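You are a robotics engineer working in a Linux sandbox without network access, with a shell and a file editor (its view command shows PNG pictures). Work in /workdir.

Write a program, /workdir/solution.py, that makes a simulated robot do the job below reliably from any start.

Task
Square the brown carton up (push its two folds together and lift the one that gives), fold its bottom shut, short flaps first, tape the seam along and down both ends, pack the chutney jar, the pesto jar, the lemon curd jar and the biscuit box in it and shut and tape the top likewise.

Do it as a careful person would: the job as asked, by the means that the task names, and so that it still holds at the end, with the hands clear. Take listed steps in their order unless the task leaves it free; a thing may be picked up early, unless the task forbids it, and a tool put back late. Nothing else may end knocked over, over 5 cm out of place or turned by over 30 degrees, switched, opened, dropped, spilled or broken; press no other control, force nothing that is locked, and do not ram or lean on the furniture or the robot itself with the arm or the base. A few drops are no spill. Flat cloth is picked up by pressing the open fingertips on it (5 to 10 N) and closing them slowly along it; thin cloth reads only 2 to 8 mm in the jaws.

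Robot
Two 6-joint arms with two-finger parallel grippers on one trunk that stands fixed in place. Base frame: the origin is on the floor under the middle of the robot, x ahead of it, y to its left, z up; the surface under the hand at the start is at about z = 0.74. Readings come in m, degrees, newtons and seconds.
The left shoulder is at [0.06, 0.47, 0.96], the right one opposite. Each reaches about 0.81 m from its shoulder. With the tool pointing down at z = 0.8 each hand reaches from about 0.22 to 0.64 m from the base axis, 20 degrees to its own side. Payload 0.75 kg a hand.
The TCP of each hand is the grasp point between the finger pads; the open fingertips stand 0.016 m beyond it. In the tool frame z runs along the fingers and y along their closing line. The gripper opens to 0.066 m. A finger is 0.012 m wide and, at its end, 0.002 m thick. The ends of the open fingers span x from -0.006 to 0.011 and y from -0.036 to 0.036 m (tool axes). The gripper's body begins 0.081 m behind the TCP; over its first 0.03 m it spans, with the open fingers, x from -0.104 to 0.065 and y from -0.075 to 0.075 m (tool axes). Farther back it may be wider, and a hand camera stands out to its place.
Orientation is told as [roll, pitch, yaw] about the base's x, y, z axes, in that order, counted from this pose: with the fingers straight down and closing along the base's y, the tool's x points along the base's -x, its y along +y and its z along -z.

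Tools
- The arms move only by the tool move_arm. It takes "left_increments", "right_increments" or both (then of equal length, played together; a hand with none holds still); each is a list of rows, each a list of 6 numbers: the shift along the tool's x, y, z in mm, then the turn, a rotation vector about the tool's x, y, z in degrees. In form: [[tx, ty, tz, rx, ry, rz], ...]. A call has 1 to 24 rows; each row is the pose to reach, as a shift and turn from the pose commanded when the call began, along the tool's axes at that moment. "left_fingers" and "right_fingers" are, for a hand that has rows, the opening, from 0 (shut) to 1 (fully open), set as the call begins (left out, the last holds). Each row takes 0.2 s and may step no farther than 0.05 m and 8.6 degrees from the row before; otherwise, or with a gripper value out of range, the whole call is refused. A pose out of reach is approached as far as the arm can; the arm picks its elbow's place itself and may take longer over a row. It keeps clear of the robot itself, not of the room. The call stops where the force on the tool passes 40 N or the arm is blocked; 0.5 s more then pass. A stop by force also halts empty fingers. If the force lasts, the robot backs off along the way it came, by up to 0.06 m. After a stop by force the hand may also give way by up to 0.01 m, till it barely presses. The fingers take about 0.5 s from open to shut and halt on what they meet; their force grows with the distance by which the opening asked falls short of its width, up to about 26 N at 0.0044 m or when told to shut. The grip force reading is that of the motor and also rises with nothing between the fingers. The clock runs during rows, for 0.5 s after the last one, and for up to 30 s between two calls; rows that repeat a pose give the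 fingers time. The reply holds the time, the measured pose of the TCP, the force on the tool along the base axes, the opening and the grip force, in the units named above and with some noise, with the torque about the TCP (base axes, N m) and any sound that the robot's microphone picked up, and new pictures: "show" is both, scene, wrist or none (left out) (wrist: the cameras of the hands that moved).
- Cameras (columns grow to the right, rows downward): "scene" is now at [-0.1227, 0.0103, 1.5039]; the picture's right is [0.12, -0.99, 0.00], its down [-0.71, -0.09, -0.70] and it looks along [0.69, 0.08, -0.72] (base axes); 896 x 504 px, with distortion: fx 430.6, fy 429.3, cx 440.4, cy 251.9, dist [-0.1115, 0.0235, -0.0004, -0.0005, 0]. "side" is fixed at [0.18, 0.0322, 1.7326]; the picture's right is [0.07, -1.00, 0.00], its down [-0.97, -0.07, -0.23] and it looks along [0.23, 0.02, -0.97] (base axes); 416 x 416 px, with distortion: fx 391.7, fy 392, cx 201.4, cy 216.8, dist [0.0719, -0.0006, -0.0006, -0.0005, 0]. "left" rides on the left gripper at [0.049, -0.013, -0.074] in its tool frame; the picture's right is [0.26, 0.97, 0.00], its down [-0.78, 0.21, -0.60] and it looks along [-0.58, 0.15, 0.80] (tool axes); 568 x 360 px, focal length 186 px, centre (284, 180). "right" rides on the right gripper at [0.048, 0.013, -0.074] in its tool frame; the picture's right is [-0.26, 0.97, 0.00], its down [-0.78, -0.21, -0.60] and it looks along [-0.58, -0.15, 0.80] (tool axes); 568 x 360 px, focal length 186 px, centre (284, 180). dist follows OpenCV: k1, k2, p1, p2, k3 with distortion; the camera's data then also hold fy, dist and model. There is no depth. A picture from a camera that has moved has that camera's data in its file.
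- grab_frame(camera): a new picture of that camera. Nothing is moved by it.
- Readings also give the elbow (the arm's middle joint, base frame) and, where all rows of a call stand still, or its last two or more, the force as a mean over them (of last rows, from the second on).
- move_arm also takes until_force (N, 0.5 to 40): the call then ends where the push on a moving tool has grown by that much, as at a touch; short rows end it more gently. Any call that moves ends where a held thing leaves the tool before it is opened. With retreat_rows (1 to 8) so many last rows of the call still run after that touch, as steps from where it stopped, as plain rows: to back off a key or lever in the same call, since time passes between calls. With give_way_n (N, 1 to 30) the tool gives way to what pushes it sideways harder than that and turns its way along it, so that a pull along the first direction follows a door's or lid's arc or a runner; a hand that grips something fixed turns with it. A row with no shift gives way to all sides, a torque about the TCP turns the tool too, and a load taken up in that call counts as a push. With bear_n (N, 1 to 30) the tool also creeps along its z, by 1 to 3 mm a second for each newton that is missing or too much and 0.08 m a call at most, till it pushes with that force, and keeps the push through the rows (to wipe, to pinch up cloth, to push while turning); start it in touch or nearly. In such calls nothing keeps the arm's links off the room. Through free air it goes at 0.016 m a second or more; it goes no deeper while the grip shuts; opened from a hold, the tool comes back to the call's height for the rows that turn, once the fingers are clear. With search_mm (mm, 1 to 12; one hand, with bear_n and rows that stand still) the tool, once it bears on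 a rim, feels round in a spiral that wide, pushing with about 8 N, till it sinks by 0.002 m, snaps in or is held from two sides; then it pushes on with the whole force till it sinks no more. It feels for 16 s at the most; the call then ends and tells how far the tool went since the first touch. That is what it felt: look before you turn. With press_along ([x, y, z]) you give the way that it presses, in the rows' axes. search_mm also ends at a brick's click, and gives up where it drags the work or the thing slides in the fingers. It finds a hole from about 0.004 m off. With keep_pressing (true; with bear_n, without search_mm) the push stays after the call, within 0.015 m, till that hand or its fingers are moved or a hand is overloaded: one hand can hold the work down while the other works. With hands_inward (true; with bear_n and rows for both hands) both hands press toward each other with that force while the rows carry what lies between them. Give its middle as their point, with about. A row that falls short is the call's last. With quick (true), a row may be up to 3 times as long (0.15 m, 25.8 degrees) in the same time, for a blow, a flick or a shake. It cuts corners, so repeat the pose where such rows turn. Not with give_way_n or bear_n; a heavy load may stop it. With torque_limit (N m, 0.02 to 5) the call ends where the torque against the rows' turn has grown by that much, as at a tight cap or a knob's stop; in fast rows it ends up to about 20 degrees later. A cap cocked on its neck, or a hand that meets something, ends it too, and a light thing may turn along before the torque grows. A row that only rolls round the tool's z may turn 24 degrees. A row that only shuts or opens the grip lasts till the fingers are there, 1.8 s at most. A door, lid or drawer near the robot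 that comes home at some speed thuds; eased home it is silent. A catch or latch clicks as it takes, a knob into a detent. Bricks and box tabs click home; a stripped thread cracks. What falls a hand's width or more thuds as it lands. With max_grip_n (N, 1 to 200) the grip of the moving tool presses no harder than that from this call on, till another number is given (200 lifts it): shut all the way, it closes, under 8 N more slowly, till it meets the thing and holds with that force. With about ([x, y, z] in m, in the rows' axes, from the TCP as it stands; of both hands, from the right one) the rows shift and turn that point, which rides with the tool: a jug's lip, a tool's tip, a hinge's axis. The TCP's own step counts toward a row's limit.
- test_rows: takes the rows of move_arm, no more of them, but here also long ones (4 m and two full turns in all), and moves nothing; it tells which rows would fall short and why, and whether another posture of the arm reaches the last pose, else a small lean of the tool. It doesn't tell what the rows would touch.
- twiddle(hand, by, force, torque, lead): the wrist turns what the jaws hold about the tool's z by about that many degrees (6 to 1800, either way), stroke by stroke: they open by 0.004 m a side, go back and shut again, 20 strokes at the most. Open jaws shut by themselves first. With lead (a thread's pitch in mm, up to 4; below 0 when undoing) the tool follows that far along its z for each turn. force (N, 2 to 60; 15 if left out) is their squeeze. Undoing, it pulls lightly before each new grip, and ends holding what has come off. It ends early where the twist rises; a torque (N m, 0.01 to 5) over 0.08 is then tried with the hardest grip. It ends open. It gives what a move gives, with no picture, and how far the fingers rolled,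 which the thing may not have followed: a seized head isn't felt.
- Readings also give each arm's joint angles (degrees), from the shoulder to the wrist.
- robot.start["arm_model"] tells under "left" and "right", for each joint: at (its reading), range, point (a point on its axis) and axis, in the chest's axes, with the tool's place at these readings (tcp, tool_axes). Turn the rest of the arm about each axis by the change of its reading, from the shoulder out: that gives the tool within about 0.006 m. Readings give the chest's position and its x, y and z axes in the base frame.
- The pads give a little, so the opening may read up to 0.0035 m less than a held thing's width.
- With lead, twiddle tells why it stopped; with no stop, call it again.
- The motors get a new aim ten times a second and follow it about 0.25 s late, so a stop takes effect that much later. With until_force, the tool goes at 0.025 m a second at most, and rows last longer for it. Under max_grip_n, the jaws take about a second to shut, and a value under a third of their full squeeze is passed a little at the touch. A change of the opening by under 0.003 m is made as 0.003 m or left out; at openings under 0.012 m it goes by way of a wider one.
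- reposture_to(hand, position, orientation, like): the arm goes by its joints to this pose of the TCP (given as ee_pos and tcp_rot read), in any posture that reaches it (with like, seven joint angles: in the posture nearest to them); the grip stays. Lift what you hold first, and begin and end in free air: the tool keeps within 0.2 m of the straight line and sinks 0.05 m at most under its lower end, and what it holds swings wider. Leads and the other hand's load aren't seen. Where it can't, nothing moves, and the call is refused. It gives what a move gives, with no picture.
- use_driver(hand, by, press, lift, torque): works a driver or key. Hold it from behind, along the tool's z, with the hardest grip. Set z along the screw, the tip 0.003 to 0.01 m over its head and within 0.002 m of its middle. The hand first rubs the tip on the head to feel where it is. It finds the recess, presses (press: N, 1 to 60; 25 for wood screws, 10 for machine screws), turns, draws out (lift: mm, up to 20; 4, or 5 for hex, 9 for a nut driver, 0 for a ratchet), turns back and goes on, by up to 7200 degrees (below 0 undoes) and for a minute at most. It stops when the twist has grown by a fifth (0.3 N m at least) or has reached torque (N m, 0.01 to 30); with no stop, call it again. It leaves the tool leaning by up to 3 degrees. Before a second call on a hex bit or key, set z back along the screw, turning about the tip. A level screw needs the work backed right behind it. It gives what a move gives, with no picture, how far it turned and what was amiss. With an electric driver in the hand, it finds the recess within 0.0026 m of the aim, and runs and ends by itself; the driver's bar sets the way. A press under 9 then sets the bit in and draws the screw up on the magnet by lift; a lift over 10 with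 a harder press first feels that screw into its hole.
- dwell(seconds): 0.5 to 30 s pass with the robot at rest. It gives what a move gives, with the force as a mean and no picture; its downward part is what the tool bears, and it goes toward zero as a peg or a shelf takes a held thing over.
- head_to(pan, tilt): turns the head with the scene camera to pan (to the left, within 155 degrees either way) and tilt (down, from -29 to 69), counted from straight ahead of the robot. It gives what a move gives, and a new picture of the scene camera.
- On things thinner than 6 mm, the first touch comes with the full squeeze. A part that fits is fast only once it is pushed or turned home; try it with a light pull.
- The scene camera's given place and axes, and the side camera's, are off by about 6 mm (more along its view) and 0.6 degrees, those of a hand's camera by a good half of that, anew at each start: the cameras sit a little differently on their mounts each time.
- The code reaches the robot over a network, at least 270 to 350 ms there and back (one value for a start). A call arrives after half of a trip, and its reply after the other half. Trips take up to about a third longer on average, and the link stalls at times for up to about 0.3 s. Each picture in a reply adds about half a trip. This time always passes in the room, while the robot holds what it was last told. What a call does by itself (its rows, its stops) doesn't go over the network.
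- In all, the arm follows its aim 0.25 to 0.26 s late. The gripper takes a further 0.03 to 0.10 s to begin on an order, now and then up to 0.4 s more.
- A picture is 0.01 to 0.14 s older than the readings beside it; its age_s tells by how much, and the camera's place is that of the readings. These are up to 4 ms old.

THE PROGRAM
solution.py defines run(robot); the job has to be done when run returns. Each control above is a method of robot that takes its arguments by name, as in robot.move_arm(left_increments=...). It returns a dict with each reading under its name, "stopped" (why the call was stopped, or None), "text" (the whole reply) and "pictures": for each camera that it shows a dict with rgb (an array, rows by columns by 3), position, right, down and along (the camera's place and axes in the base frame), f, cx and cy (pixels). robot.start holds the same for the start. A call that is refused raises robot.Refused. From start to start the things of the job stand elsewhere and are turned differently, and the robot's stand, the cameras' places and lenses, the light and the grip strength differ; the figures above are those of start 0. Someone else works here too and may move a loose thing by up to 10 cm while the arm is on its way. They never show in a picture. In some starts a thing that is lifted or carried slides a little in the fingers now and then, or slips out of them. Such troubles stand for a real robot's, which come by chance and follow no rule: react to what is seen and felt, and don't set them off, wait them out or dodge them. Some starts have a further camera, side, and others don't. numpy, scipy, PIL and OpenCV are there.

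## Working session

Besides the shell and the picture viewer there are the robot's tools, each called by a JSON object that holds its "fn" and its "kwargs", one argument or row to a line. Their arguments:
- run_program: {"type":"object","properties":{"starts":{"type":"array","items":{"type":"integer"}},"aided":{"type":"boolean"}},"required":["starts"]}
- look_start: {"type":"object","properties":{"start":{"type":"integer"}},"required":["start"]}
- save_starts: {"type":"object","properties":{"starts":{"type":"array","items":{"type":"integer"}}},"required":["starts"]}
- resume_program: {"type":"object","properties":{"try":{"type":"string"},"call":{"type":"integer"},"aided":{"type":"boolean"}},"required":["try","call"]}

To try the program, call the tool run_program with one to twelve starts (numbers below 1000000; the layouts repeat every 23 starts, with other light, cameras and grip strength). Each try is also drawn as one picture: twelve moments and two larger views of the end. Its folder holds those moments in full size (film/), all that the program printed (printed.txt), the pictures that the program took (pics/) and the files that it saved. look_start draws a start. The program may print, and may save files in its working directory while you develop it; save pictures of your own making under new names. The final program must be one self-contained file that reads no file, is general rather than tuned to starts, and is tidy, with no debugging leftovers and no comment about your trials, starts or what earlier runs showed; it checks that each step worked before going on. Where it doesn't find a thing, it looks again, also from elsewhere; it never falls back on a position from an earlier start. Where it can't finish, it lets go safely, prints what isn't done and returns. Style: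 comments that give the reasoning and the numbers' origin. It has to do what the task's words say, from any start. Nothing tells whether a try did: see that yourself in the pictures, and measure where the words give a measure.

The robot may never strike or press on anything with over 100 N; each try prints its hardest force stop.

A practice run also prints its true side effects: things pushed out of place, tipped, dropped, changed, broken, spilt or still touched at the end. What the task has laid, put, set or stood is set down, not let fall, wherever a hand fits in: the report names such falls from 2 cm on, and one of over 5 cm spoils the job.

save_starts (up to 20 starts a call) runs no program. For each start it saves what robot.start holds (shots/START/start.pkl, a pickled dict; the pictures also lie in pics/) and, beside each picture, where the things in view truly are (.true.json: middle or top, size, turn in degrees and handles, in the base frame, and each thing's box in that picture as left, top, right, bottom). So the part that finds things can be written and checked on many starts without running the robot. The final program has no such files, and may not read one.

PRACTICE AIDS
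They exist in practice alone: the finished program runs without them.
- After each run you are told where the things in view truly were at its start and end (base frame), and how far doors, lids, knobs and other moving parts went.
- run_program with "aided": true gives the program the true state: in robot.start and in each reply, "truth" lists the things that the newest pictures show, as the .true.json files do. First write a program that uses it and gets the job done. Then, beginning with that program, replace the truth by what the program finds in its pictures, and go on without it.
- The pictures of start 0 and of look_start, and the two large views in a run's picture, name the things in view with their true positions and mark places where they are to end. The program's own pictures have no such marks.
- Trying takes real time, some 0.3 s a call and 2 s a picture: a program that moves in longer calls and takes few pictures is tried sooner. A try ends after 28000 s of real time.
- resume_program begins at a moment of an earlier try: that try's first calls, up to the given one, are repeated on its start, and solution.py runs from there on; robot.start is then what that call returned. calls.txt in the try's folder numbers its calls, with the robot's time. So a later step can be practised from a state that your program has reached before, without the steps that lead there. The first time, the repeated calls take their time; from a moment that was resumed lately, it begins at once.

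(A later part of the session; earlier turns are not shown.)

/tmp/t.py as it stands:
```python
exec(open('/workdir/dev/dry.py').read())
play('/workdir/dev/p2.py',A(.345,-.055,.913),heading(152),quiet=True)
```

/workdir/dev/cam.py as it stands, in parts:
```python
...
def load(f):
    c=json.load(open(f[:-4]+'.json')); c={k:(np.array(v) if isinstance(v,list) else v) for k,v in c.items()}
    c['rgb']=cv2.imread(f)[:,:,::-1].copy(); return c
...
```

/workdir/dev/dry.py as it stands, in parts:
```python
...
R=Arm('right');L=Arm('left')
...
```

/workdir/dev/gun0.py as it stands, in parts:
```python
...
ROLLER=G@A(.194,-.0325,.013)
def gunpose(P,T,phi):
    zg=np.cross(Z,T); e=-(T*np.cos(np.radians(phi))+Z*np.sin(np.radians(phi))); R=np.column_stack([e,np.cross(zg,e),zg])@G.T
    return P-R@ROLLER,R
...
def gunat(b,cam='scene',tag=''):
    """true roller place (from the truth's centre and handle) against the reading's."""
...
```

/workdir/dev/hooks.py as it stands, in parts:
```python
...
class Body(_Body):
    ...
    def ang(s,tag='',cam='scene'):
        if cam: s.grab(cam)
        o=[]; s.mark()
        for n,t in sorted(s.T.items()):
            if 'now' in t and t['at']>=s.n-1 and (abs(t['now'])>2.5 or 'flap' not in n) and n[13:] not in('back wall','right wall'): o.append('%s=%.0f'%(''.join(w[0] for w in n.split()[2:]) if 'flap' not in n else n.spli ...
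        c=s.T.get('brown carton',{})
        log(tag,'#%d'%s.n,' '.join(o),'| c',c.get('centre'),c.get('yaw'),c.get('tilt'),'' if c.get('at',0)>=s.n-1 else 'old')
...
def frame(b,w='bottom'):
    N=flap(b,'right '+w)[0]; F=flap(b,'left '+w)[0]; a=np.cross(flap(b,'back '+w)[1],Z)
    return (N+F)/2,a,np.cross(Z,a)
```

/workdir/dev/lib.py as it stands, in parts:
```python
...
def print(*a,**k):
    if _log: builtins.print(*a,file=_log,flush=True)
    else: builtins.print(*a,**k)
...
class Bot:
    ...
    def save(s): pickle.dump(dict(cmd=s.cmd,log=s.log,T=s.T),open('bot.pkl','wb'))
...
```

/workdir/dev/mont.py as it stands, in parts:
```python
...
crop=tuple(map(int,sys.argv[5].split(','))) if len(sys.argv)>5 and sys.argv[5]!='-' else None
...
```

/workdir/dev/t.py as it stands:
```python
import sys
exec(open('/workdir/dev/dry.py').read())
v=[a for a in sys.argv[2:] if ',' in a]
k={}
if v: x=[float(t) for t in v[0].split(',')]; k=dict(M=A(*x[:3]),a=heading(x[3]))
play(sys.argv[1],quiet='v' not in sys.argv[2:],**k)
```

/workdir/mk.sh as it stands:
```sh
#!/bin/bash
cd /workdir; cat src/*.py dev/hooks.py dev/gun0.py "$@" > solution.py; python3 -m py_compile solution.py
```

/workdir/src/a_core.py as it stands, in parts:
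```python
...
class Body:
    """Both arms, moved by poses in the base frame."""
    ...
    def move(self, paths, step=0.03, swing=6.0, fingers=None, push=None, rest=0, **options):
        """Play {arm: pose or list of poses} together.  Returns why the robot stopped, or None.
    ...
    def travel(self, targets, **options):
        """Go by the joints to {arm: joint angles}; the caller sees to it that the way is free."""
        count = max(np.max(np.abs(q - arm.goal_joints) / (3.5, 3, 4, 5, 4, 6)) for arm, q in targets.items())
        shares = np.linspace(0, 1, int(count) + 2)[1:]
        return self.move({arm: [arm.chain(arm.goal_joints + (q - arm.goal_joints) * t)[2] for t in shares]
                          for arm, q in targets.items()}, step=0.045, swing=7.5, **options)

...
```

{"fn": "resume_program", "kwargs": {
  "try": "080_start0",
  "call": 275,
  "aided": true
}}

```text
start 0: the program ran to its end; ended at 428 s after 36 calls; force stops 0; side effects: carton front bottom is still touched; tape gun is still touched; picture: runs/082_start0/film.png
truly, at the start (base frame, m): brown carton middle [0.358, 0.006, 0.742], turned -72.0 degrees; chutney jar middle [0.684, 0.192, 0.778], turned 73.0 degrees; brown carton inside top [0.316, -0.008, 0.818], turned -72.0 degrees; pesto jar middle [0.605, 0.204, 0.778], turned 82.0 degrees; lemon curd jar middle [0.526, 0.217, 0.778], turned 91.0 degrees; biscuit box middle [0.447, 0.229, 0.774], turned 81.0 degrees; brown carton back bottom flap middle [0.319, -0.164, 0.751], turned to 0.0 degrees (shut 90.0, open 0.0); brown carton back wall middle [0.404, -0.137, 0.751], turned to 178.0 degrees (shut 90.0, open 0.0); brown carton front bottom flap middle [0.274, -0.021, 0.742], turned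 to 0.0 degrees (shut 90.0, open 0.0); brown carton left bottom flap middle [0.27, 0.004, 0.748], turned to 0.0 degrees (shut 90.0, open 0.0); brown carton left wall middle [0.351, 0.03, 0.748], turned to 2.0 degrees (shut 90.0, open 0.0); brown carton back top flap middle [0.488, -0.11, 0.751], turned to 0.0 degrees (shut 90.0, open 0.0); brown carton front top flap middle [0.443, 0.033, 0.742], turned to 0.0 degrees (shut 90.0, open 0.0); brown carton left top flap middle [0.432, 0.055, 0.748], turned to 0.0 degrees (shut 90.0, open 0.0); pantry tray middle [0.558, 0.212, 0.746], turned 81.0 degrees
truly, at the end (base frame, m): brown carton middle [0.294, 0.345, 1.054], turned 143.0 degrees; chutney jar middle [0.684, 0.192, 0.778], turned 73.0 degrees; brown carton inside top [0.25, 0.287, 1.003], turned 143.0 degrees; pesto jar middle [0.605, 0.204, 0.778], turned 82.0 degrees; lemon curd jar middle [0.526, 0.217, 0.778], turned 91.0 degrees; biscuit box middle [0.447, 0.229, 0.774], turned 81.0 degrees; brown carton front bottom flap middle [0.257, 0.295, 1.04], turned to 89.4 degrees (shut 90.0, open 0.0); brown carton left bottom flap middle [0.297, 0.249, 1.005], turned to 89.7 degrees (shut 90.0, open 0.0); red tape gun middle [0.265, -0.259, 1.14], turned 78.0 degrees; brown carton left wall middle [0.353, 0.259, 0.984], turned to 87.6 degrees (shut 90.0, open 0.0); brown carton back bottom flap middle [0.232, 0.273, 0.97], turned to 90.0 degrees (shut 90.0, open 0.0); brown carton right bottom flap middle [0.196, 0.325, 1.002], turned to 89.7 degrees (shut 90.0, open 0.0); brown carton front top flap middle [0.343, 0.408, 1.016], turned to 1.2 degrees (shut 90.0, open 0.0); brown carton left top flap middle [0.401, 0.32, 0.948], turned to -1.1 degrees (shut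 90.0, open 0.0); brown carton back wall middle [0.25, 0.297, 0.914], turned to 92.4 degrees (shut 90.0, open 0.0); brown carton right wall middle [0.191, 0.383, 0.984], turned to 87.6 degrees (shut 90.0, open 0.0)
truly, parts that move: brown carton back bottom flap turns from 90 (shut) to 0 (open) degrees: 0 at the start, 0 to 90.3 on the way, 90 at the end; brown carton back wall turns from 90 (shut) to 0 (open) degrees: 178 at the start, 92.4 to 178 on the way, 92.4 at the end; brown carton front bottom flap turns from 90 (shut) to 0 (open) degrees: 0 at the start, 0 to 89.4 on the way, 89.4 at the end; brown carton left bottom flap turns from 90 (shut) to 0 (open) degrees: 0 at the start, 0 to 90 on the way, 89.7 at the end; brown carton left wall turns from 90 (shut) to 0 (open) degrees: 2 at the start, 2 to 87.6 on the way, 87.6 at the end; brown carton back top flap turns from 90 (shut) to 0 (open) degrees: 0 at the start, 0 to 3.6 on the way, 0.9 at the end; brown carton front top flap turns from 90 (shut) to 0 (open) degrees: 0 at the start, 0 to 1.2 on the way, 1.2 at the end; brown carton left top flap turns from 90 (shut) to 0 (open) degrees: 0 at the start, -1.1 to 0 on the way, -1.1 at the end
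```

```bash
cd /workdir && ./L | cut -c1-130 ; python3 dev/mont.py last scene 3 2 380,220,660,440 -2:
```

```text
/workdir/runs/082_start0/ 05:13
  [276] heard: rip
   gun wall #277 roller [0.23  0.    0.905] minus read [-7. 26. -5.] lag [ 1.  4. 17.] F [-6. 15. -5.] yaw -28.0 91  {} []
   gun -0.008 #279 roller [ 0.231 -0.     0.902] minus read [-7. 26. -6.] lag [ 1.  4. 12.] F [-4.  2. -1.] yaw -27.0 91  {} []
   gun -0.016 #281 roller [0.231 0.001 0.895] minus read [-6. 27. -7.] lag [ 1.  5. 11.] F [-4.  2. -0.] yaw -28.0 91  {} []
   gun -0.024 #283 roller [ 0.23  -0.001  0.888] minus read [-8. 25. -7.] lag [ 0.  4. 10.] F [-4.  2. -1.] yaw -27.0 91  {} []
   gun -0.032 #285 roller [ 0.23  -0.001  0.879] minus read [-8. 25. -7.] lag [ 0.  4. 10.] F [-3.  2. -2.] yaw -28.0 91  {} []
   gun -0.04 #287 roller [0.232 0.    0.871] minus read [-7. 27. -6.] lag [-0.  5. 11.] F [-3.  2. -0.] yaw -28.0 91  {} []
   gun -0.048 #289 roller [ 0.231 -0.001  0.863] minus read [-7. 25. -6.] lag [-0.  4. 10.] F [-3.  2. -0.] yaw -28.0 91  {} []
   gun -0.056 #291 roller [ 0.23  -0.001  0.855] minus read [-9. 26. -7.] lag [-1.  5. 10.] F [-3.  1. -1.] yaw -28.0 91  {} []
   gun -0.064 #293 roller [ 0.232 -0.     0.846] minus read [-7. 26. -8.] lag [-1.  5. 10.] F [-3.  2. -2.] yaw -28.0 91  {} []
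   gun -0.072 #295 roller [0.231 0.    0.837] minus read [-8. 28. -8.] lag [-1.  5. 11.] F [-3.  1. -1.] yaw -28.0 91  {} []
   gun 36 #297 roller [ 0.231 -0.001  0.851] minus read [-9. 27. -6.] lag [-4.  7. 11.] F [-4. 13. -6.] yaw -28.0 91  {} []
   gun 42 #299 roller [0.23  0.001 0.851] minus read [-9. 29. -7.] lag [-4.  8. 10.] F [-4. 13. -6.] yaw -28.0 91  {} []
  [300] heard: snap
   gun 48 #301 roller [0.231 0.001 0.857] minus read [-8. 27. -4.] lag [-3.  6.  7.] F [-5. 13. -4.] yaw -27.0 91  {} []
   gun 54 #303 roller [0.225 0.003 0.86 ] minus read [-9. 27. -3.] lag [1. 3. 5.] F [-4. 14. -3.] yaw -26.0 92  {} []
   gun away #307 roller [ 0.222 -0.224  1.002] minus read [ 4. 21. -0.] lag [-1.  3.  6.] F [ 2.  3. -0.] yaw 78.0 93  {} []
taped #310 baB=90 frB=89 leB=90 lw=88 riB=90 | c [0.295, 0.344, 1.054] 143.0 155 
/workdir/runs/082_start0 2 (1680, 660)
```

View /workdir/v/m.png

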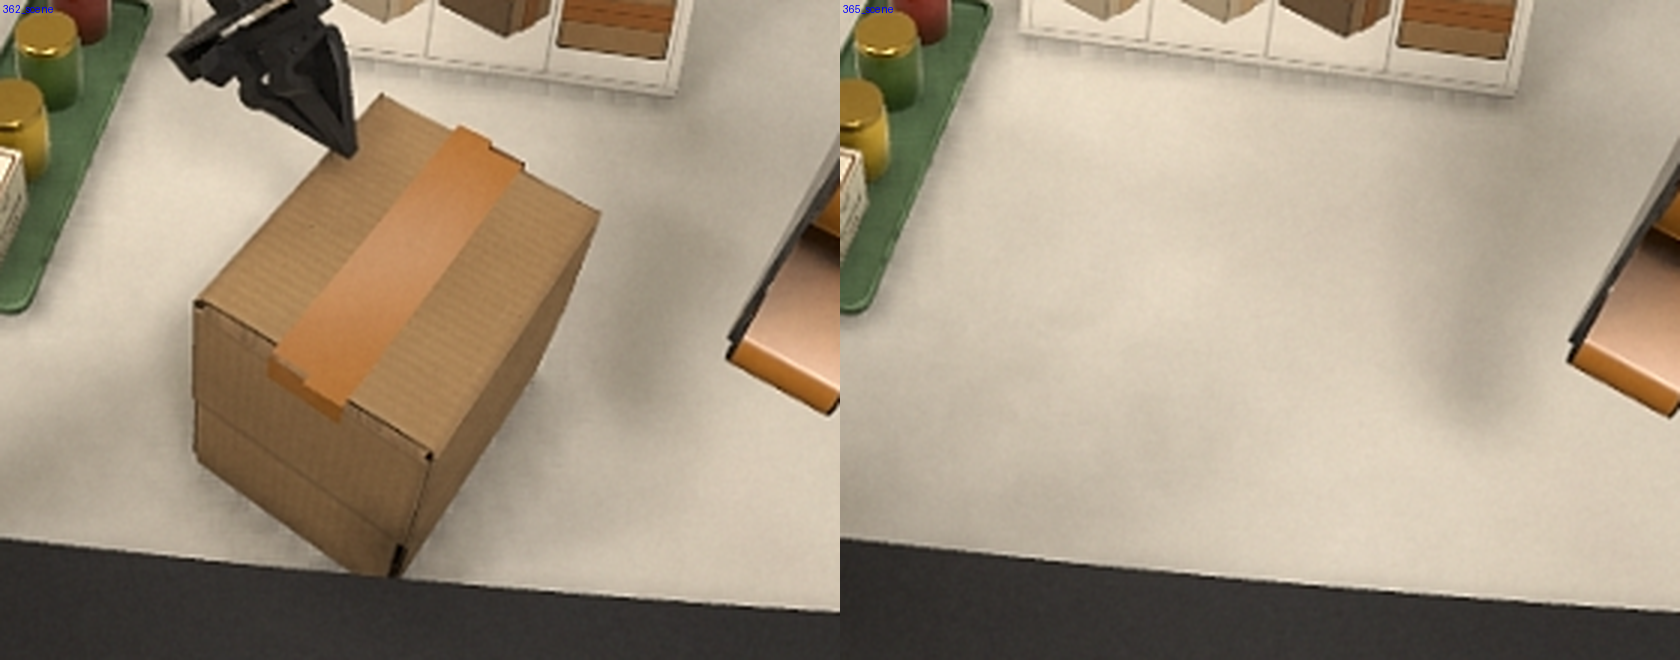

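```bash
cd /workdir && python3 - <<'E'
from PIL import Image
import glob
d=sorted(glob.glob('runs/082*'))[0]
fs=sorted(glob.glob(d+'/pics/*.png'))[-2:]
print(fs, sorted(glob.glob(d+'/film/*'))[-4:])
m=Image.new('RGB',(1700,900)); 
m.paste(Image.open(fs[0]).crop((0,100,400,450)).resize((1000,875),Image.LANCZOS),(0,0))
m.paste(Image.open(fs[1]).crop((0,100,200,350)).resize((700,875),Image.LANCZOS),(1000,0))
m.save('v/m.png')
E
```

```text
['runs/082_start0/pics/365_scene.png', 'runs/082_start0/pics/366_side.png'] ['runs/082_start0/film/08_404s.png', 'runs/082_start0/film/09_409s.png', 'runs/082_start0/film/10_420s.png', 'runs/082_start0/film/11_428s.png']
```

View /workdir/v/m.png

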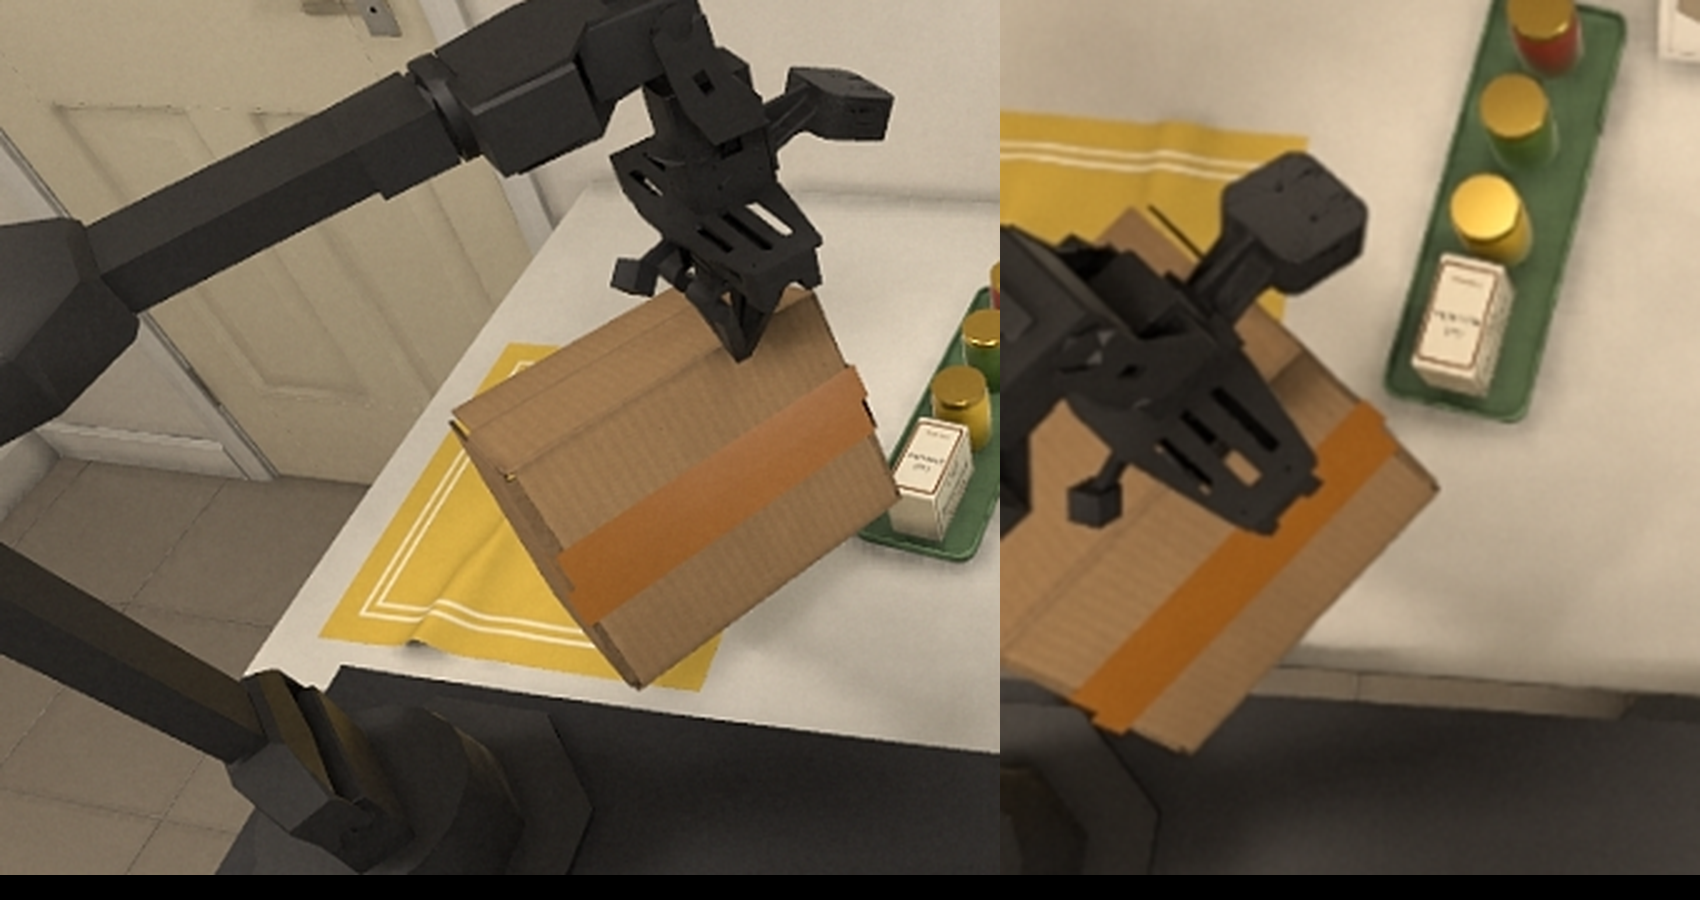

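```bash
cd /workdir && python3 - <<'E'
import pickle,glob,numpy as np
np.set_printoptions(precision=4,suppress=True)
H=pickle.load(open(glob.glob('runs/082*/hist.pkl')[0],'rb'))
for n in sorted(H):
    if n>=259:
        l=pickle.loads(H[n])['left']; p,R=l['pose']; print(n,p+R[:,2]*.016,l['force'],l['gap'])
E
python3 dev/mont.py 080 scene 5 4 500,230,570,290 -9:-1
```

```text
259 [0.2778 0.0685 0.9675] [ 2.4 -8.  -0.7] 0.0659
264 [ 0.4067 -0.0327  0.9183] [-3.5  4.9 16.9] 0.0
265 [ 0.4067 -0.0327  0.9183] [-3.5  4.9 16.9] 0.0
267 [ 0.4065 -0.033   0.918 ] [-2.   3.8 17.6] 0.0
269 [ 0.4065 -0.0331  0.918 ] [-3.   3.9 17.3] 0.0
271 [ 0.4065 -0.0332  0.918 ] [-3.4  3.5 17.3] 0.0
273 [ 0.4065 -0.0332  0.9179] [-2.5  3.6 17.9] 0.0
275 [ 0.4069 -0.0332  0.9177] [-2.1  4.  17.2] 0.0
277 [ 0.4066 -0.0332  0.9179] [-1.5  1.1 16.3] 0.0
279 [ 0.4066 -0.0333  0.9179] [-2.2  2.9 17.3] 0.0
281 [ 0.4066 -0.0333  0.9179] [-2.3  1.6 17. ] 0.0
283 [ 0.4066 -0.0334  0.9179] [-1.7  2.5 18.2] 0.0
285 [ 0.4066 -0.0334  0.9179] [-2.5  2.5 16.6] 0.0
287 [ 0.4066 -0.0336  0.9179] [-0.7  2.4 18.4] 0.0
289 [ 0.4066 -0.0336  0.9179] [-1.2  1.1 16.7] 0.0
291 [ 0.4066 -0.0336  0.9179] [-2.1  3.5 16.2] 0.0
293 [ 0.4066 -0.0336  0.9179] [-1.2  1.9 16.4] 0.0
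295 [ 0.4066 -0.0336  0.9179] [-2.3  2.9 17.6] 0.0
297 [ 0.4066 -0.0337  0.9179] [-1.9  1.8 16.4] 0.0
299 [ 0.4066 -0.0337  0.9179] [-2.2  2.8 16.6] 0.0
301 [ 0.4066 -0.0337  0.9179] [-1.2  2.  17.6] 0.0
303 [ 0.4066 -0.0337  0.9179] [-1.   1.8 18.2] 0.0
307 [ 0.4068 -0.0339  0.9178] [-1.3  2.4 17.3] 0.0
310 [0.2997 0.2695 1.0647] [ 6.6 -4.1  1.1] 0.0
/workdir/runs/080_start0 8 (1400, 600)
```

View /workdir/v/m.png

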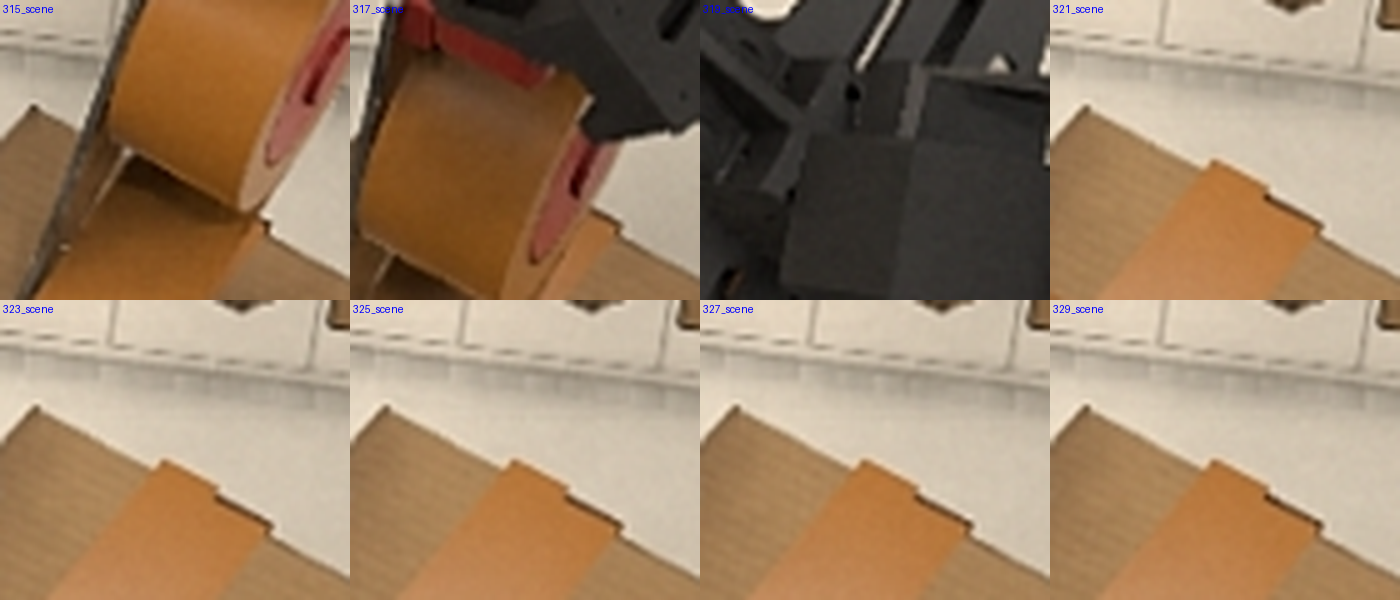

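```bash
cd /workdir
cat > dev/q9.py <<'E'
def run(robot):
    b=Body(robot,resume=("082",310)); L,R=b.arms
    q=L.goal_joints.copy()
    for d in (-60,-110,-160):
        q2=q.copy(); q2[5]+=d; q2[0]=50; b.travel({L:q2}); b.ang()
E
./mk.sh dev/q9.py
```

```text
(no output)
```

{"fn": "resume_program", "kwargs": {
  "try": "082_start0",
  "call": 310,
  "aided": true
}}

```text
start 0: the program ran to its end; ended at 438 s after 6 calls; force stops 0; side effects: carton front bottom is still touched; tape gun is still touched; picture: runs/083_start0/film.png
truly, at the start (base frame, m): brown carton middle [0.358, 0.006, 0.742], turned -72.0 degrees; chutney jar middle [0.684, 0.192, 0.778], turned 73.0 degrees; brown carton inside top [0.316, -0.008, 0.818], turned -72.0 degrees; pesto jar middle [0.605, 0.204, 0.778], turned 82.0 degrees; lemon curd jar middle [0.526, 0.217, 0.778], turned 91.0 degrees; biscuit box middle [0.447, 0.229, 0.774], turned 81.0 degrees; brown carton back bottom flap middle [0.319, -0.164, 0.751], turned to 0.0 degrees (shut 90.0, open 0.0); brown carton back wall middle [0.404, -0.137, 0.751], turned to 178.0 degrees (shut 90.0, open 0.0); brown carton front bottom flap middle [0.274, -0.021, 0.742], turned to 0.0 degrees (shut 90.0, open 0.0); brown carton left bottom flap middle [0.27, 0.004, 0.748], turned to 0.0 degrees (shut 90.0, open 0.0); brown carton left wall middle [0.351, 0.03, 0.748], turned to 2.0 degrees (shut 90.0, open 0.0); brown carton back top flap middle [0.488, -0.11, 0.751], turned to 0.0 degrees (shut 90.0, open 0.0); brown carton front top flap middle [0.443, 0.033, 0.742], turned to 0.0 degrees (shut 90.0, open 0.0); brown carton left top flap middle [0.432, 0.055, 0.748], turned to 0.0 degrees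 (shut 90.0, open 0.0); pantry tray middle [0.558, 0.212, 0.746], turned 81.0 degrees
truly, at the end (base frame, m): brown carton middle [0.276, 0.169, 1.05], turned -27.0 degrees; chutney jar middle [0.684, 0.192, 0.778], turned 73.0 degrees; brown carton inside top [0.307, 0.235, 1.0], turned -27.0 degrees; pesto jar middle [0.605, 0.204, 0.778], turned 82.0 degrees; lemon curd jar middle [0.526, 0.217, 0.778], turned 91.0 degrees; biscuit box middle [0.447, 0.229, 0.774], turned 81.0 degrees; brown carton front bottom flap middle [0.304, 0.225, 1.038], turned to 89.4 degrees (shut 90.0, open 0.0); brown carton left bottom flap middle [0.254, 0.264, 1.005], turned to 89.7 degrees (shut 90.0, open 0.0); red tape gun middle [0.264, -0.26, 1.14], turned 77.0 degrees; brown carton left wall middle [0.2, 0.245, 0.986], turned to 87.6 degrees (shut 90.0, open 0.0); brown carton back bottom flap middle [0.321, 0.252, 0.967], turned to 90.0 degrees (shut 90.0, open 0.0); brown carton right bottom flap middle [0.368, 0.207, 0.996], turned to 89.7 degrees (shut 90.0, open 0.0); brown carton front top flap middle [0.237, 0.099, 1.012], turned to 1.2 degrees (shut 90.0, open 0.0); brown carton left top flap middle [0.163, 0.178, 0.95], turned to -1.1 degrees (shut 90.0, open 0.0); brown carton back wall middle [0.305, 0.228, 0.911], turned to 92.4 degrees (shut 90.0, open 0.0); brown carton right wall middle [0.381, 0.151, 0.976], turned to 87.6 degrees (shut 90.0, open 0.0)
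truly, parts that move: brown carton back bottom flap turns from 90 (shut) to 0 (open) degrees: 0 at the start, 0 to 90.2 on the way, 90 at the end; brown carton back wall turns from 90 (shut) to 0 (open) degrees: 178 at the start, 92.4 to 178 on the way, 92.4 at the end; brown carton front bottom flap turns from 90 (shut) to 0 (open) degrees: 0 at the start, 0 to 89.4 on the way, 89.4 at the end; brown carton left bottom flap turns from 90 (shut) to 0 (open) degrees: 0 at the start, 0 to 89.9 on the way, 89.7 at the end; brown carton left wall turns from 90 (shut) to 0 (open) degrees: 2 at the start, 2 to 87.6 on the way, 87.6 at the end; brown carton back top flap turns from 90 (shut) to 0 (open) degrees: 0 at the start, 0 to 3.5 on the way, 0.9 at the end; brown carton front top flap turns from 90 (shut) to 0 (open) degrees: 0 at the start, -0.2 to 1.2 on the way, 1.2 at the end; brown carton left top flap turns from 90 (shut) to 0 (open) degrees: 0 at the start, -1.1 to 0 on the way, -1.1 at the end
```

```bash
cd /workdir && python3 dev/mont.py last scene 2 3 100,150,400,450 -3:; cp v/m.png v/a.png; python3 - <<'E'
from PIL import Image
a=Image.open('v/a.png'); b=Image.open('runs/003_start0/pics/002_right.png').rotate(180).crop((150,180,480,360)).resize((990,540),Image.LANCZOS)
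m=Image.new('RGB',(a.width,a.height+b.height));m.paste(a,(0,0));m.paste(b,(0,a.height));m.save('v/m.png')
E
```

```text
/workdir/runs/083_start0 3 (1800, 600)
```

View /workdir/v/m.png

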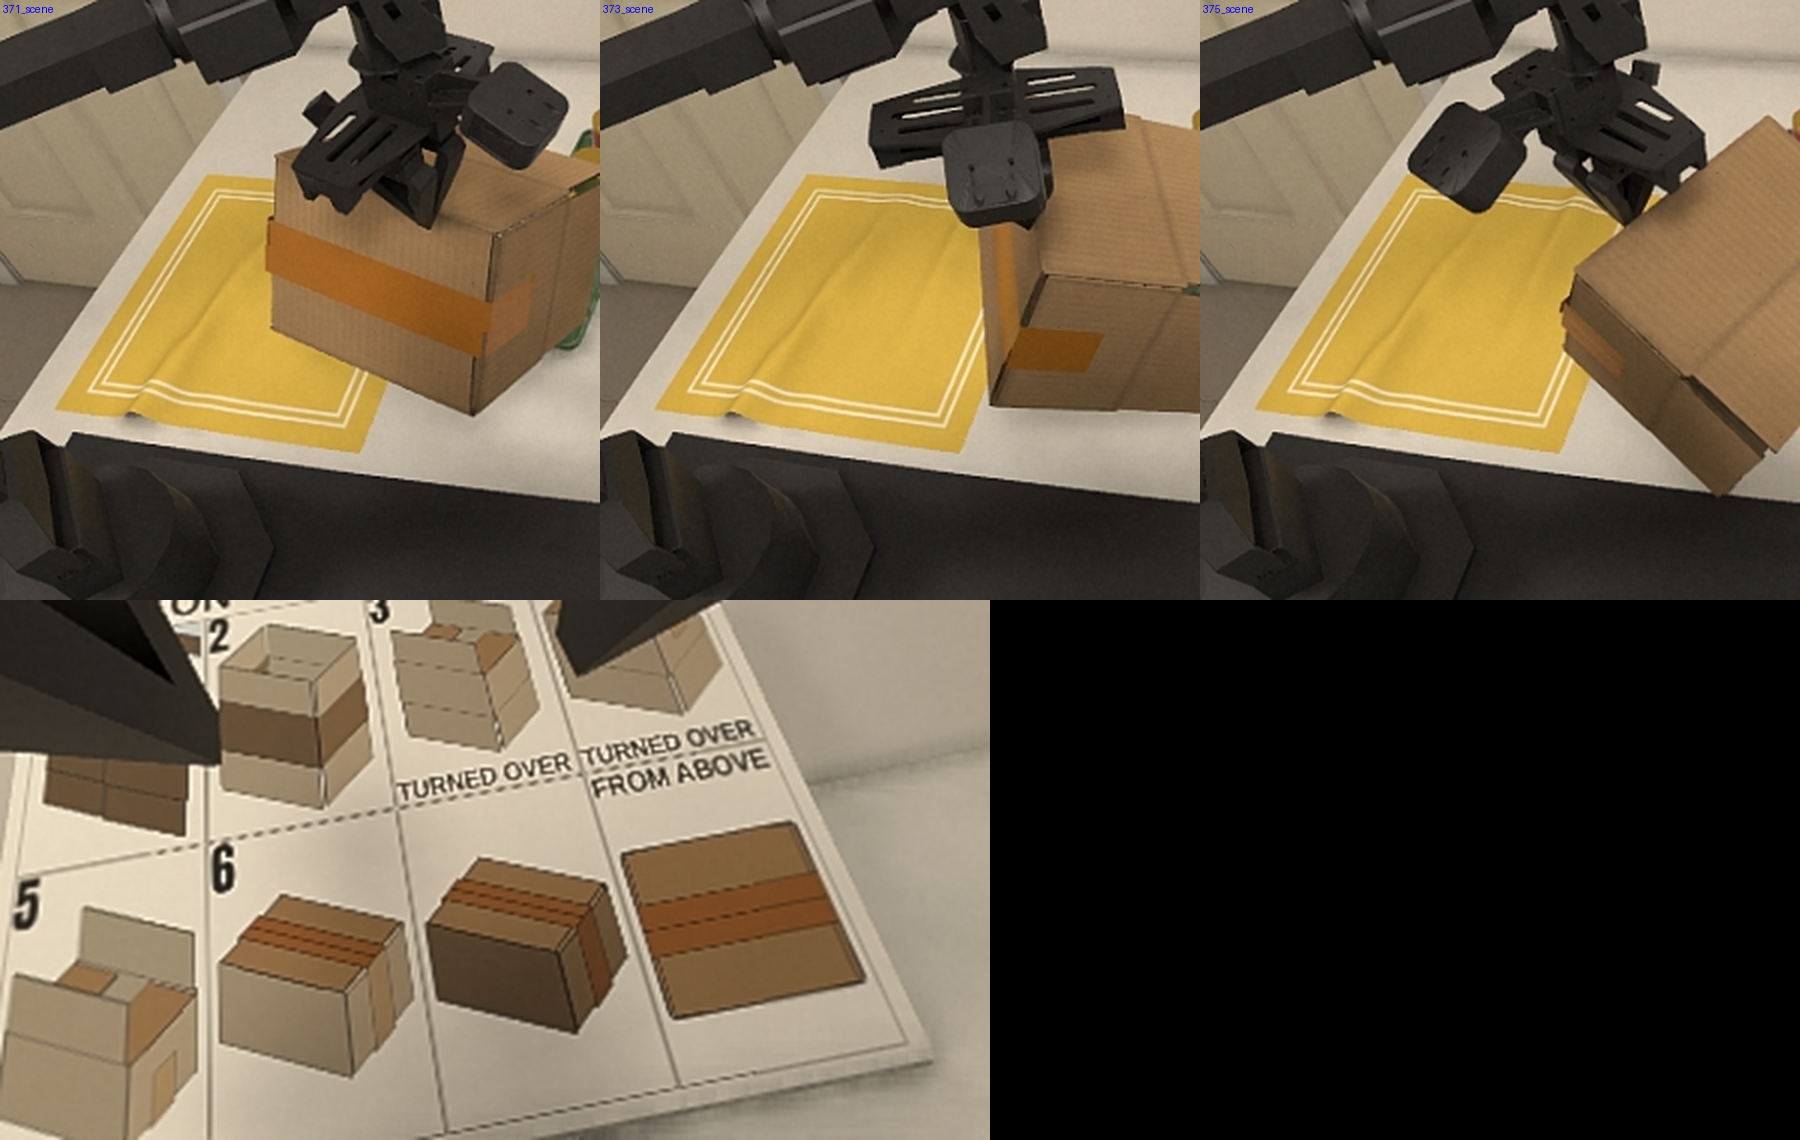

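```bash
cd /workdir && cat > dev/q9.py <<'E'
def run(robot):
    b=Body(robot,resume=("080",277)); L,R=b.arms; R.nose=ROLLER
    M,a,s=frame(b); top=M+Z*.006; O=top-b.extra.get('d',0)
    def at(x,z,phi): return gunpose(O+a*x+Z*z,a,phi)
    b.move({R:at(.096,-.02,30)},step=.005,push={R:-a*5}); gunat(b,tag='wall')
    for phi in (24,18,12,6):
        b.move({R:at(.096,-.02,phi)},step=.005,swing=2); gunat(b,tag=phi)
    for z in (-.035,-.05):
        b.move({R:at(.096,z,6)},step=.005); gunat(b,tag=round(z,3))
E
UP=.006 python3 dev/t.py dev/q9.py v; ./mk.sh dev/q9.py
```

```text
r   105    32    72   -70    83    34 [0.127 0.072 1.027] room 38 q5 82 step 1 rad 0.50 low 0.996 hh 0.131 
r   106    37    70   -73    86    34 [0.117 0.078 1.012] room 33 q5 84 step 1 rad 0.50 low 0.973 hh 0.133 
r   107    42    68   -77    89    32 [0.108 0.083 0.995] room 28 q5 87 step 1 rad 0.52 low 0.947 hh 0.139 
r   108    46    66   -80    91    31 [0.101 0.087 0.978] room 24 q5 89 step 1 rad 0.53 low 0.920 hh 0.146 
r   109    51    64   -83    94    30 [0.096 0.09  0.959] room 19 q5 92 step 1 rad 0.54 low 0.892 hh 0.153 
r   109    53    64   -83    94    31 [0.096 0.09  0.944] room 17 q5 94 step 1 rad 0.54 low 0.877 hh 0.159 
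r   109    54    64   -83    93    33 [0.096 0.09  0.929] room 16 q5 93 step 1 rad 0.54 low 0.862 hh 0.160 
```

{"fn": "resume_program", "kwargs": {
  "try": "080_start0",
  "call": 277,
  "aided": true
}}

```text
start 0: the program ran to its end; ended at 401 s after 14 calls; force stops 0; side effects: carton front bottom is still touched; tape gun is still touched; picture: runs/084_start0/film.png
truly, at the start (base frame, m): brown carton middle [0.358, 0.006, 0.742], turned -72.0 degrees; chutney jar middle [0.684, 0.192, 0.778], turned 73.0 degrees; brown carton inside top [0.316, -0.008, 0.818], turned -72.0 degrees; pesto jar middle [0.605, 0.204, 0.778], turned 82.0 degrees; lemon curd jar middle [0.526, 0.217, 0.778], turned 91.0 degrees; biscuit box middle [0.447, 0.229, 0.774], turned 81.0 degrees; brown carton back bottom flap middle [0.319, -0.164, 0.751], turned to 0.0 degrees (shut 90.0, open 0.0); brown carton back wall middle [0.404, -0.137, 0.751], turned to 178.0 degrees (shut 90.0, open 0.0); brown carton front bottom flap middle [0.274, -0.021, 0.742], turned to 0.0 degrees (shut 90.0, open 0.0); brown carton left bottom flap middle [0.27, 0.004, 0.748], turned to 0.0 degrees (shut 90.0, open 0.0); brown carton left wall middle [0.351, 0.03, 0.748], turned to 2.0 degrees (shut 90.0, open 0.0); brown carton back top flap middle [0.488, -0.11, 0.751], turned to 0.0 degrees (shut 90.0, open 0.0); brown carton front top flap middle [0.443, 0.033, 0.742], turned to 0.0 degrees (shut 90.0, open 0.0); brown carton left top flap middle [0.432, 0.055, 0.748], turned to 0.0 degrees (shut 90.0, open 0.0); pantry tray middle [0.558, 0.212, 0.746], turned 81.0 degrees
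truly, at the end (base frame, m): brown carton middle [0.374, 0.004, 0.866], turned 149.0 degrees; chutney jar middle [0.684, 0.192, 0.778], turned 73.0 degrees; brown carton inside top [0.335, -0.062, 0.911], turned 149.0 degrees; pesto jar middle [0.605, 0.204, 0.778], turned 82.0 degrees; lemon curd jar middle [0.526, 0.217, 0.778], turned 91.0 degrees; biscuit box middle [0.447, 0.229, 0.774], turned 81.0 degrees; brown carton front bottom flap middle [0.355, -0.029, 0.918], turned to 89.4 degrees (shut 90.0, open 0.0); brown carton left bottom flap middle [0.388, -0.092, 0.913], turned to 89.8 degrees (shut 90.0, open 0.0); red tape gun middle [0.115, 0.059, 0.934], turned -28.0 degrees; brown carton left wall middle [0.42, -0.113, 0.866], turned to 87.6 degrees (shut 90.0, open 0.0); brown carton back bottom flap middle [0.311, -0.092, 0.917], turned to 90.2 degrees (shut 90.0, open 0.0); brown carton right bottom flap middle [0.277, -0.029, 0.913], turned to 89.8 degrees (shut 90.0, open 0.0); brown carton front top flap middle [0.375, 0.004, 0.778], turned to -0.1 degrees (shut 90.0, open 0.0); brown carton back wall middle [0.291, -0.125, 0.866], turned to 92.4 degrees (shut 90.0, open 0.0); brown carton right wall middle [0.245, -0.009, 0.866], turned to 87.6 degrees (shut 90.0, open 0.0); brown carton back top flap middle [0.292, -0.123, 0.778], turned to 3.0 degrees (shut 90.0, open 0.0)
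truly, parts that move: brown carton back bottom flap turns from 90 (shut) to 0 (open) degrees: 0 at the start, 0 to 90.2 on the way, 90.2 at the end; brown carton back wall turns from 90 (shut) to 0 (open) degrees: 178 at the start, 92.4 to 178 on the way, 92.4 at the end; brown carton front bottom flap turns from 90 (shut) to 0 (open) degrees: 0 at the start, 0 to 89.4 on the way, 89.4 at the end; brown carton left bottom flap turns from 90 (shut) to 0 (open) degrees: 0 at the start, 0 to 89.9 on the way, 89.8 at the end; brown carton left wall turns from 90 (shut) to 0 (open) degrees: 2 at the start, 2 to 87.6 on the way, 87.6 at the end; brown carton back top flap turns from 90 (shut) to 0 (open) degrees: 0 at the start, 0 to 3.5 on the way, 3 at the end; brown carton front top flap turns from 90 (shut) to 0 (open) degrees: 0 at the start, -0.1 to 0 on the way, -0.1 at the end; brown carton left top flap turns from 90 (shut) to 0 (open) degrees: 0 at the start, 0 to 0 on the way, 0 at the end
```

```bash
cd /workdir && ./L | cut -c1-200
```

```text
/workdir/runs/084_start0/ 05:19
   gun wall #279 roller [ 0.23  -0.001  0.894] minus read [-4. 24. -3.] lag [ 2.  5. 12.] F [-3.  3. -1.] yaw -27.0 91  {} []
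   gun 24 #281 roller [0.23  0.002 0.89 ] minus read [-6. 26. -5.] lag [ 1.  4. 13.] F [ 1. -9. -4.] yaw -28.0 91  {} []
   gun 18 #283 roller [0.231 0.001 0.89 ] minus read [-5. 25. -4.] lag [ 1.  3. 14.] F [ 1. -8. -3.] yaw -28.0 91  {} []
   gun 12 #285 roller [ 0.231 -0.001  0.889] minus read [-5. 22. -4.] lag [ 1.  3. 15.] F [  1. -10.  -3.] yaw -28.0 91  {} []
   gun 6 #287 roller [ 0.231 -0.001  0.888] minus read [-5. 22. -5.] lag [ 0.  2. 15.] F [-1. -3. -2.] yaw -28.0 91  {} []
  [288] heard: rip
   gun -0.035 #289 roller [ 0.23  -0.002  0.875] minus read [-5. 22. -7.] lag [ 1.  3. 11.] F [-2. -3. -2.] yaw -28.0 91  {} []
   gun -0.05 #291 roller [ 0.23  -0.003  0.86 ] minus read [-6. 22. -6.] lag [ 1.  4. 11.] F [-1. -9.  0.] yaw -28.0 90  {} []
```

```bash
cd /workdir && cat > dev/q9.py <<'E'
def run(robot):
    b=Body(robot,resume=("084",291)); L,R=b.arms; R.nose=ROLLER
    M,a,s=frame(b); top=M+Z*.006; O=top-b.extra.get('d',0)
    def at(x,z,phi): return gunpose(O+a*x+Z*z,a,phi)
    for z in (-.058,-.066,-.074,-.06,-.045,-.03,-.045,-.06):
        b.move({R:at(.096,z,6)},step=.004); gunat(b,tag=round(z,3))
    for phi in (20,35,50):
        b.move({R:at(.097,-.06,phi)},step=.005,swing=2); gunat(b,tag=phi)
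    b.move({R:at(.13,-.04,50)},step=.005,push={R:0*Z})
    b.move({R:at(.13,.05,60)},step=.01)
    b.move({R:gunpose(O+Z*.08+s*.2,a,90)}); gunat(b,tag='away')
E
UP=.006 python3 dev/t.py dev/q9.py; ./mk.sh dev/q9.py
```

```text
(no output)
```

{"fn": "resume_program", "kwargs": {
  "try": "084_start0",
  "call": 291,
  "aided": true
}}

```text
start 0: the program ran to its end; ended at 437 s after 26 calls; force stops 0; side effects: carton front bottom is still touched; tape gun is still touched; picture: runs/085_start0/film.png
truly, at the start (base frame, m): brown carton middle [0.358, 0.006, 0.742], turned -72.0 degrees; chutney jar middle [0.684, 0.192, 0.778], turned 73.0 degrees; brown carton inside top [0.316, -0.008, 0.818], turned -72.0 degrees; pesto jar middle [0.605, 0.204, 0.778], turned 82.0 degrees; lemon curd jar middle [0.526, 0.217, 0.778], turned 91.0 degrees; biscuit box middle [0.447, 0.229, 0.774], turned 81.0 degrees; brown carton back bottom flap middle [0.319, -0.164, 0.751], turned to 0.0 degrees (shut 90.0, open 0.0); brown carton back wall middle [0.404, -0.137, 0.751], turned to 178.0 degrees (shut 90.0, open 0.0); brown carton front bottom flap middle [0.274, -0.021, 0.742], turned to 0.0 degrees (shut 90.0, open 0.0); brown carton left bottom flap middle [0.27, 0.004, 0.748], turned to 0.0 degrees (shut 90.0, open 0.0); brown carton left wall middle [0.351, 0.03, 0.748], turned to 2.0 degrees (shut 90.0, open 0.0); brown carton back top flap middle [0.488, -0.11, 0.751], turned to 0.0 degrees (shut 90.0, open 0.0); brown carton front top flap middle [0.443, 0.033, 0.742], turned to 0.0 degrees (shut 90.0, open 0.0); brown carton left top flap middle [0.432, 0.055, 0.748], turned to 0.0 degrees (shut 90.0, open 0.0); pantry tray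 middle [0.558, 0.212, 0.746], turned 81.0 degrees
truly, at the end (base frame, m): brown carton middle [0.374, 0.003, 0.866], turned 150.0 degrees; chutney jar middle [0.684, 0.192, 0.778], turned 73.0 degrees; brown carton inside top [0.336, -0.063, 0.911], turned 150.0 degrees; pesto jar middle [0.605, 0.204, 0.778], turned 82.0 degrees; lemon curd jar middle [0.526, 0.217, 0.778], turned 91.0 degrees; biscuit box middle [0.447, 0.229, 0.774], turned 81.0 degrees; brown carton front bottom flap middle [0.355, -0.03, 0.917], turned to 89.4 degrees (shut 90.0, open 0.0); brown carton left bottom flap middle [0.389, -0.092, 0.913], turned to 89.7 degrees (shut 90.0, open 0.0); red tape gun middle [0.263, -0.26, 1.142], turned 66.0 degrees; brown carton left wall middle [0.421, -0.113, 0.866], turned to 87.6 degrees (shut 90.0, open 0.0); brown carton back bottom flap middle [0.311, -0.094, 0.917], turned to 90.0 degrees (shut 90.0, open 0.0); brown carton right bottom flap middle [0.277, -0.031, 0.913], turned to 89.7 degrees (shut 90.0, open 0.0); brown carton front top flap middle [0.374, 0.003, 0.778], turned to -0.1 degrees (shut 90.0, open 0.0); brown carton back wall middle [0.292, -0.127, 0.866], turned to 92.4 degrees (shut 90.0, open 0.0); brown carton right wall middle [0.245, -0.011, 0.866], turned to 87.6 degrees (shut 90.0, open 0.0); brown carton back top flap middle [0.293, -0.125, 0.778], turned to 2.4 degrees (shut 90.0, open 0.0)
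truly, parts that move: brown carton back bottom flap turns from 90 (shut) to 0 (open) degrees: 0 at the start, 0 to 90.2 on the way, 90 at the end; brown carton back wall turns from 90 (shut) to 0 (open) degrees: 178 at the start, 92.4 to 178 on the way, 92.4 at the end; brown carton front bottom flap turns from 90 (shut) to 0 (open) degrees: 0 at the start, 0 to 89.4 on the way, 89.4 at the end; brown carton left bottom flap turns from 90 (shut) to 0 (open) degrees: 0 at the start, 0 to 89.9 on the way, 89.7 at the end; brown carton left wall turns from 90 (shut) to 0 (open) degrees: 2 at the start, 2 to 87.6 on the way, 87.6 at the end; brown carton back top flap turns from 90 (shut) to 0 (open) degrees: 0 at the start, 0 to 3.5 on the way, 2.4 at the end; brown carton front top flap turns from 90 (shut) to 0 (open) degrees: 0 at the start, -0.1 to 0 on the way, -0.1 at the end; brown carton left top flap turns from 90 (shut) to 0 (open) degrees: 0 at the start, 0 to 0 on the way, 0 at the end
```

```bash
cd /workdir && ./L | cut -c1-130; python3 dev/mont.py last scene 3 4 420,290,560,430 -12:
```

```text
/workdir/runs/085_start0/ 05:22
   gun -0.058 #293 roller [ 0.229 -0.003  0.85 ] minus read [-6. 23. -6.] lag [ 1.  3. 13.] F [-4.  4. -1.] yaw -28.0 90  {} []
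   gun -0.066 #295 roller [ 0.23  -0.003  0.842] minus read [-5. 23. -7.] lag [ 1.  3. 13.] F [-4.  3. -2.] yaw -27.0 90  {} []
   gun -0.074 #297 roller [ 0.23  -0.003  0.836] minus read [-5. 23. -6.] lag [ 1.  3. 12.] F [  1. -10.   2.] yaw -28.0 90  {} []
   gun -0.06 #299 roller [ 0.23  -0.004  0.845] minus read [-5. 22. -6.] lag [ 1.  4. 17.] F [-5.  7. -9.] yaw -28.0 91  {} []
   gun -0.045 #301 roller [ 0.23  -0.004  0.859] minus read [-5. 22. -7.] lag [ 1.  4. 17.] F [ -7.  14. -10.] yaw -28.0 90  {} []
   gun -0.03 #303 roller [ 0.229 -0.004  0.872] minus read [-6. 23. -8.] lag [ 2.  5. 19.] F [-5.  9. -9.] yaw -28.0 91  {} []
   gun -0.045 #305 roller [ 0.229 -0.005  0.863] minus read [-5. 22. -7.] lag [ 2.  5. 13.] F [-2. -1. -0.] yaw -28.0 90  {} []
   gun -0.06 #307 roller [ 0.229 -0.004  0.849] minus read [-7. 22. -7.] lag [ 1.  4. 12.] F [ 1. -9. -1.] yaw -27.0 90  {} []
   gun 20 #309 roller [ 0.23  -0.003  0.848] minus read [-7. 24. -6.] lag [-1.  6. 14.] F [-6. 14. -9.] yaw -29.0 91  {} []
   gun 35 #311 roller [ 0.229 -0.003  0.851] minus read [-9. 26. -6.] lag [-2.  7. 11.] F [-4. 13. -6.] yaw -28.0 91  {} []
  [312] heard: snap
   gun 50 #313 roller [ 0.227 -0.002  0.857] minus read [-9. 26. -3.] lag [0. 7. 8.] F [-5. 10. -5.] yaw -27.0 91  {} []
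   gun away #317 roller [ 0.22  -0.228  1.002] minus read [ 4. 17. -0.] lag [1. 2. 6.] F [ 4.  4. -0.] yaw 66.0 92  {} []
/workdir/runs/085_start0 12 (1680, 1260)
```

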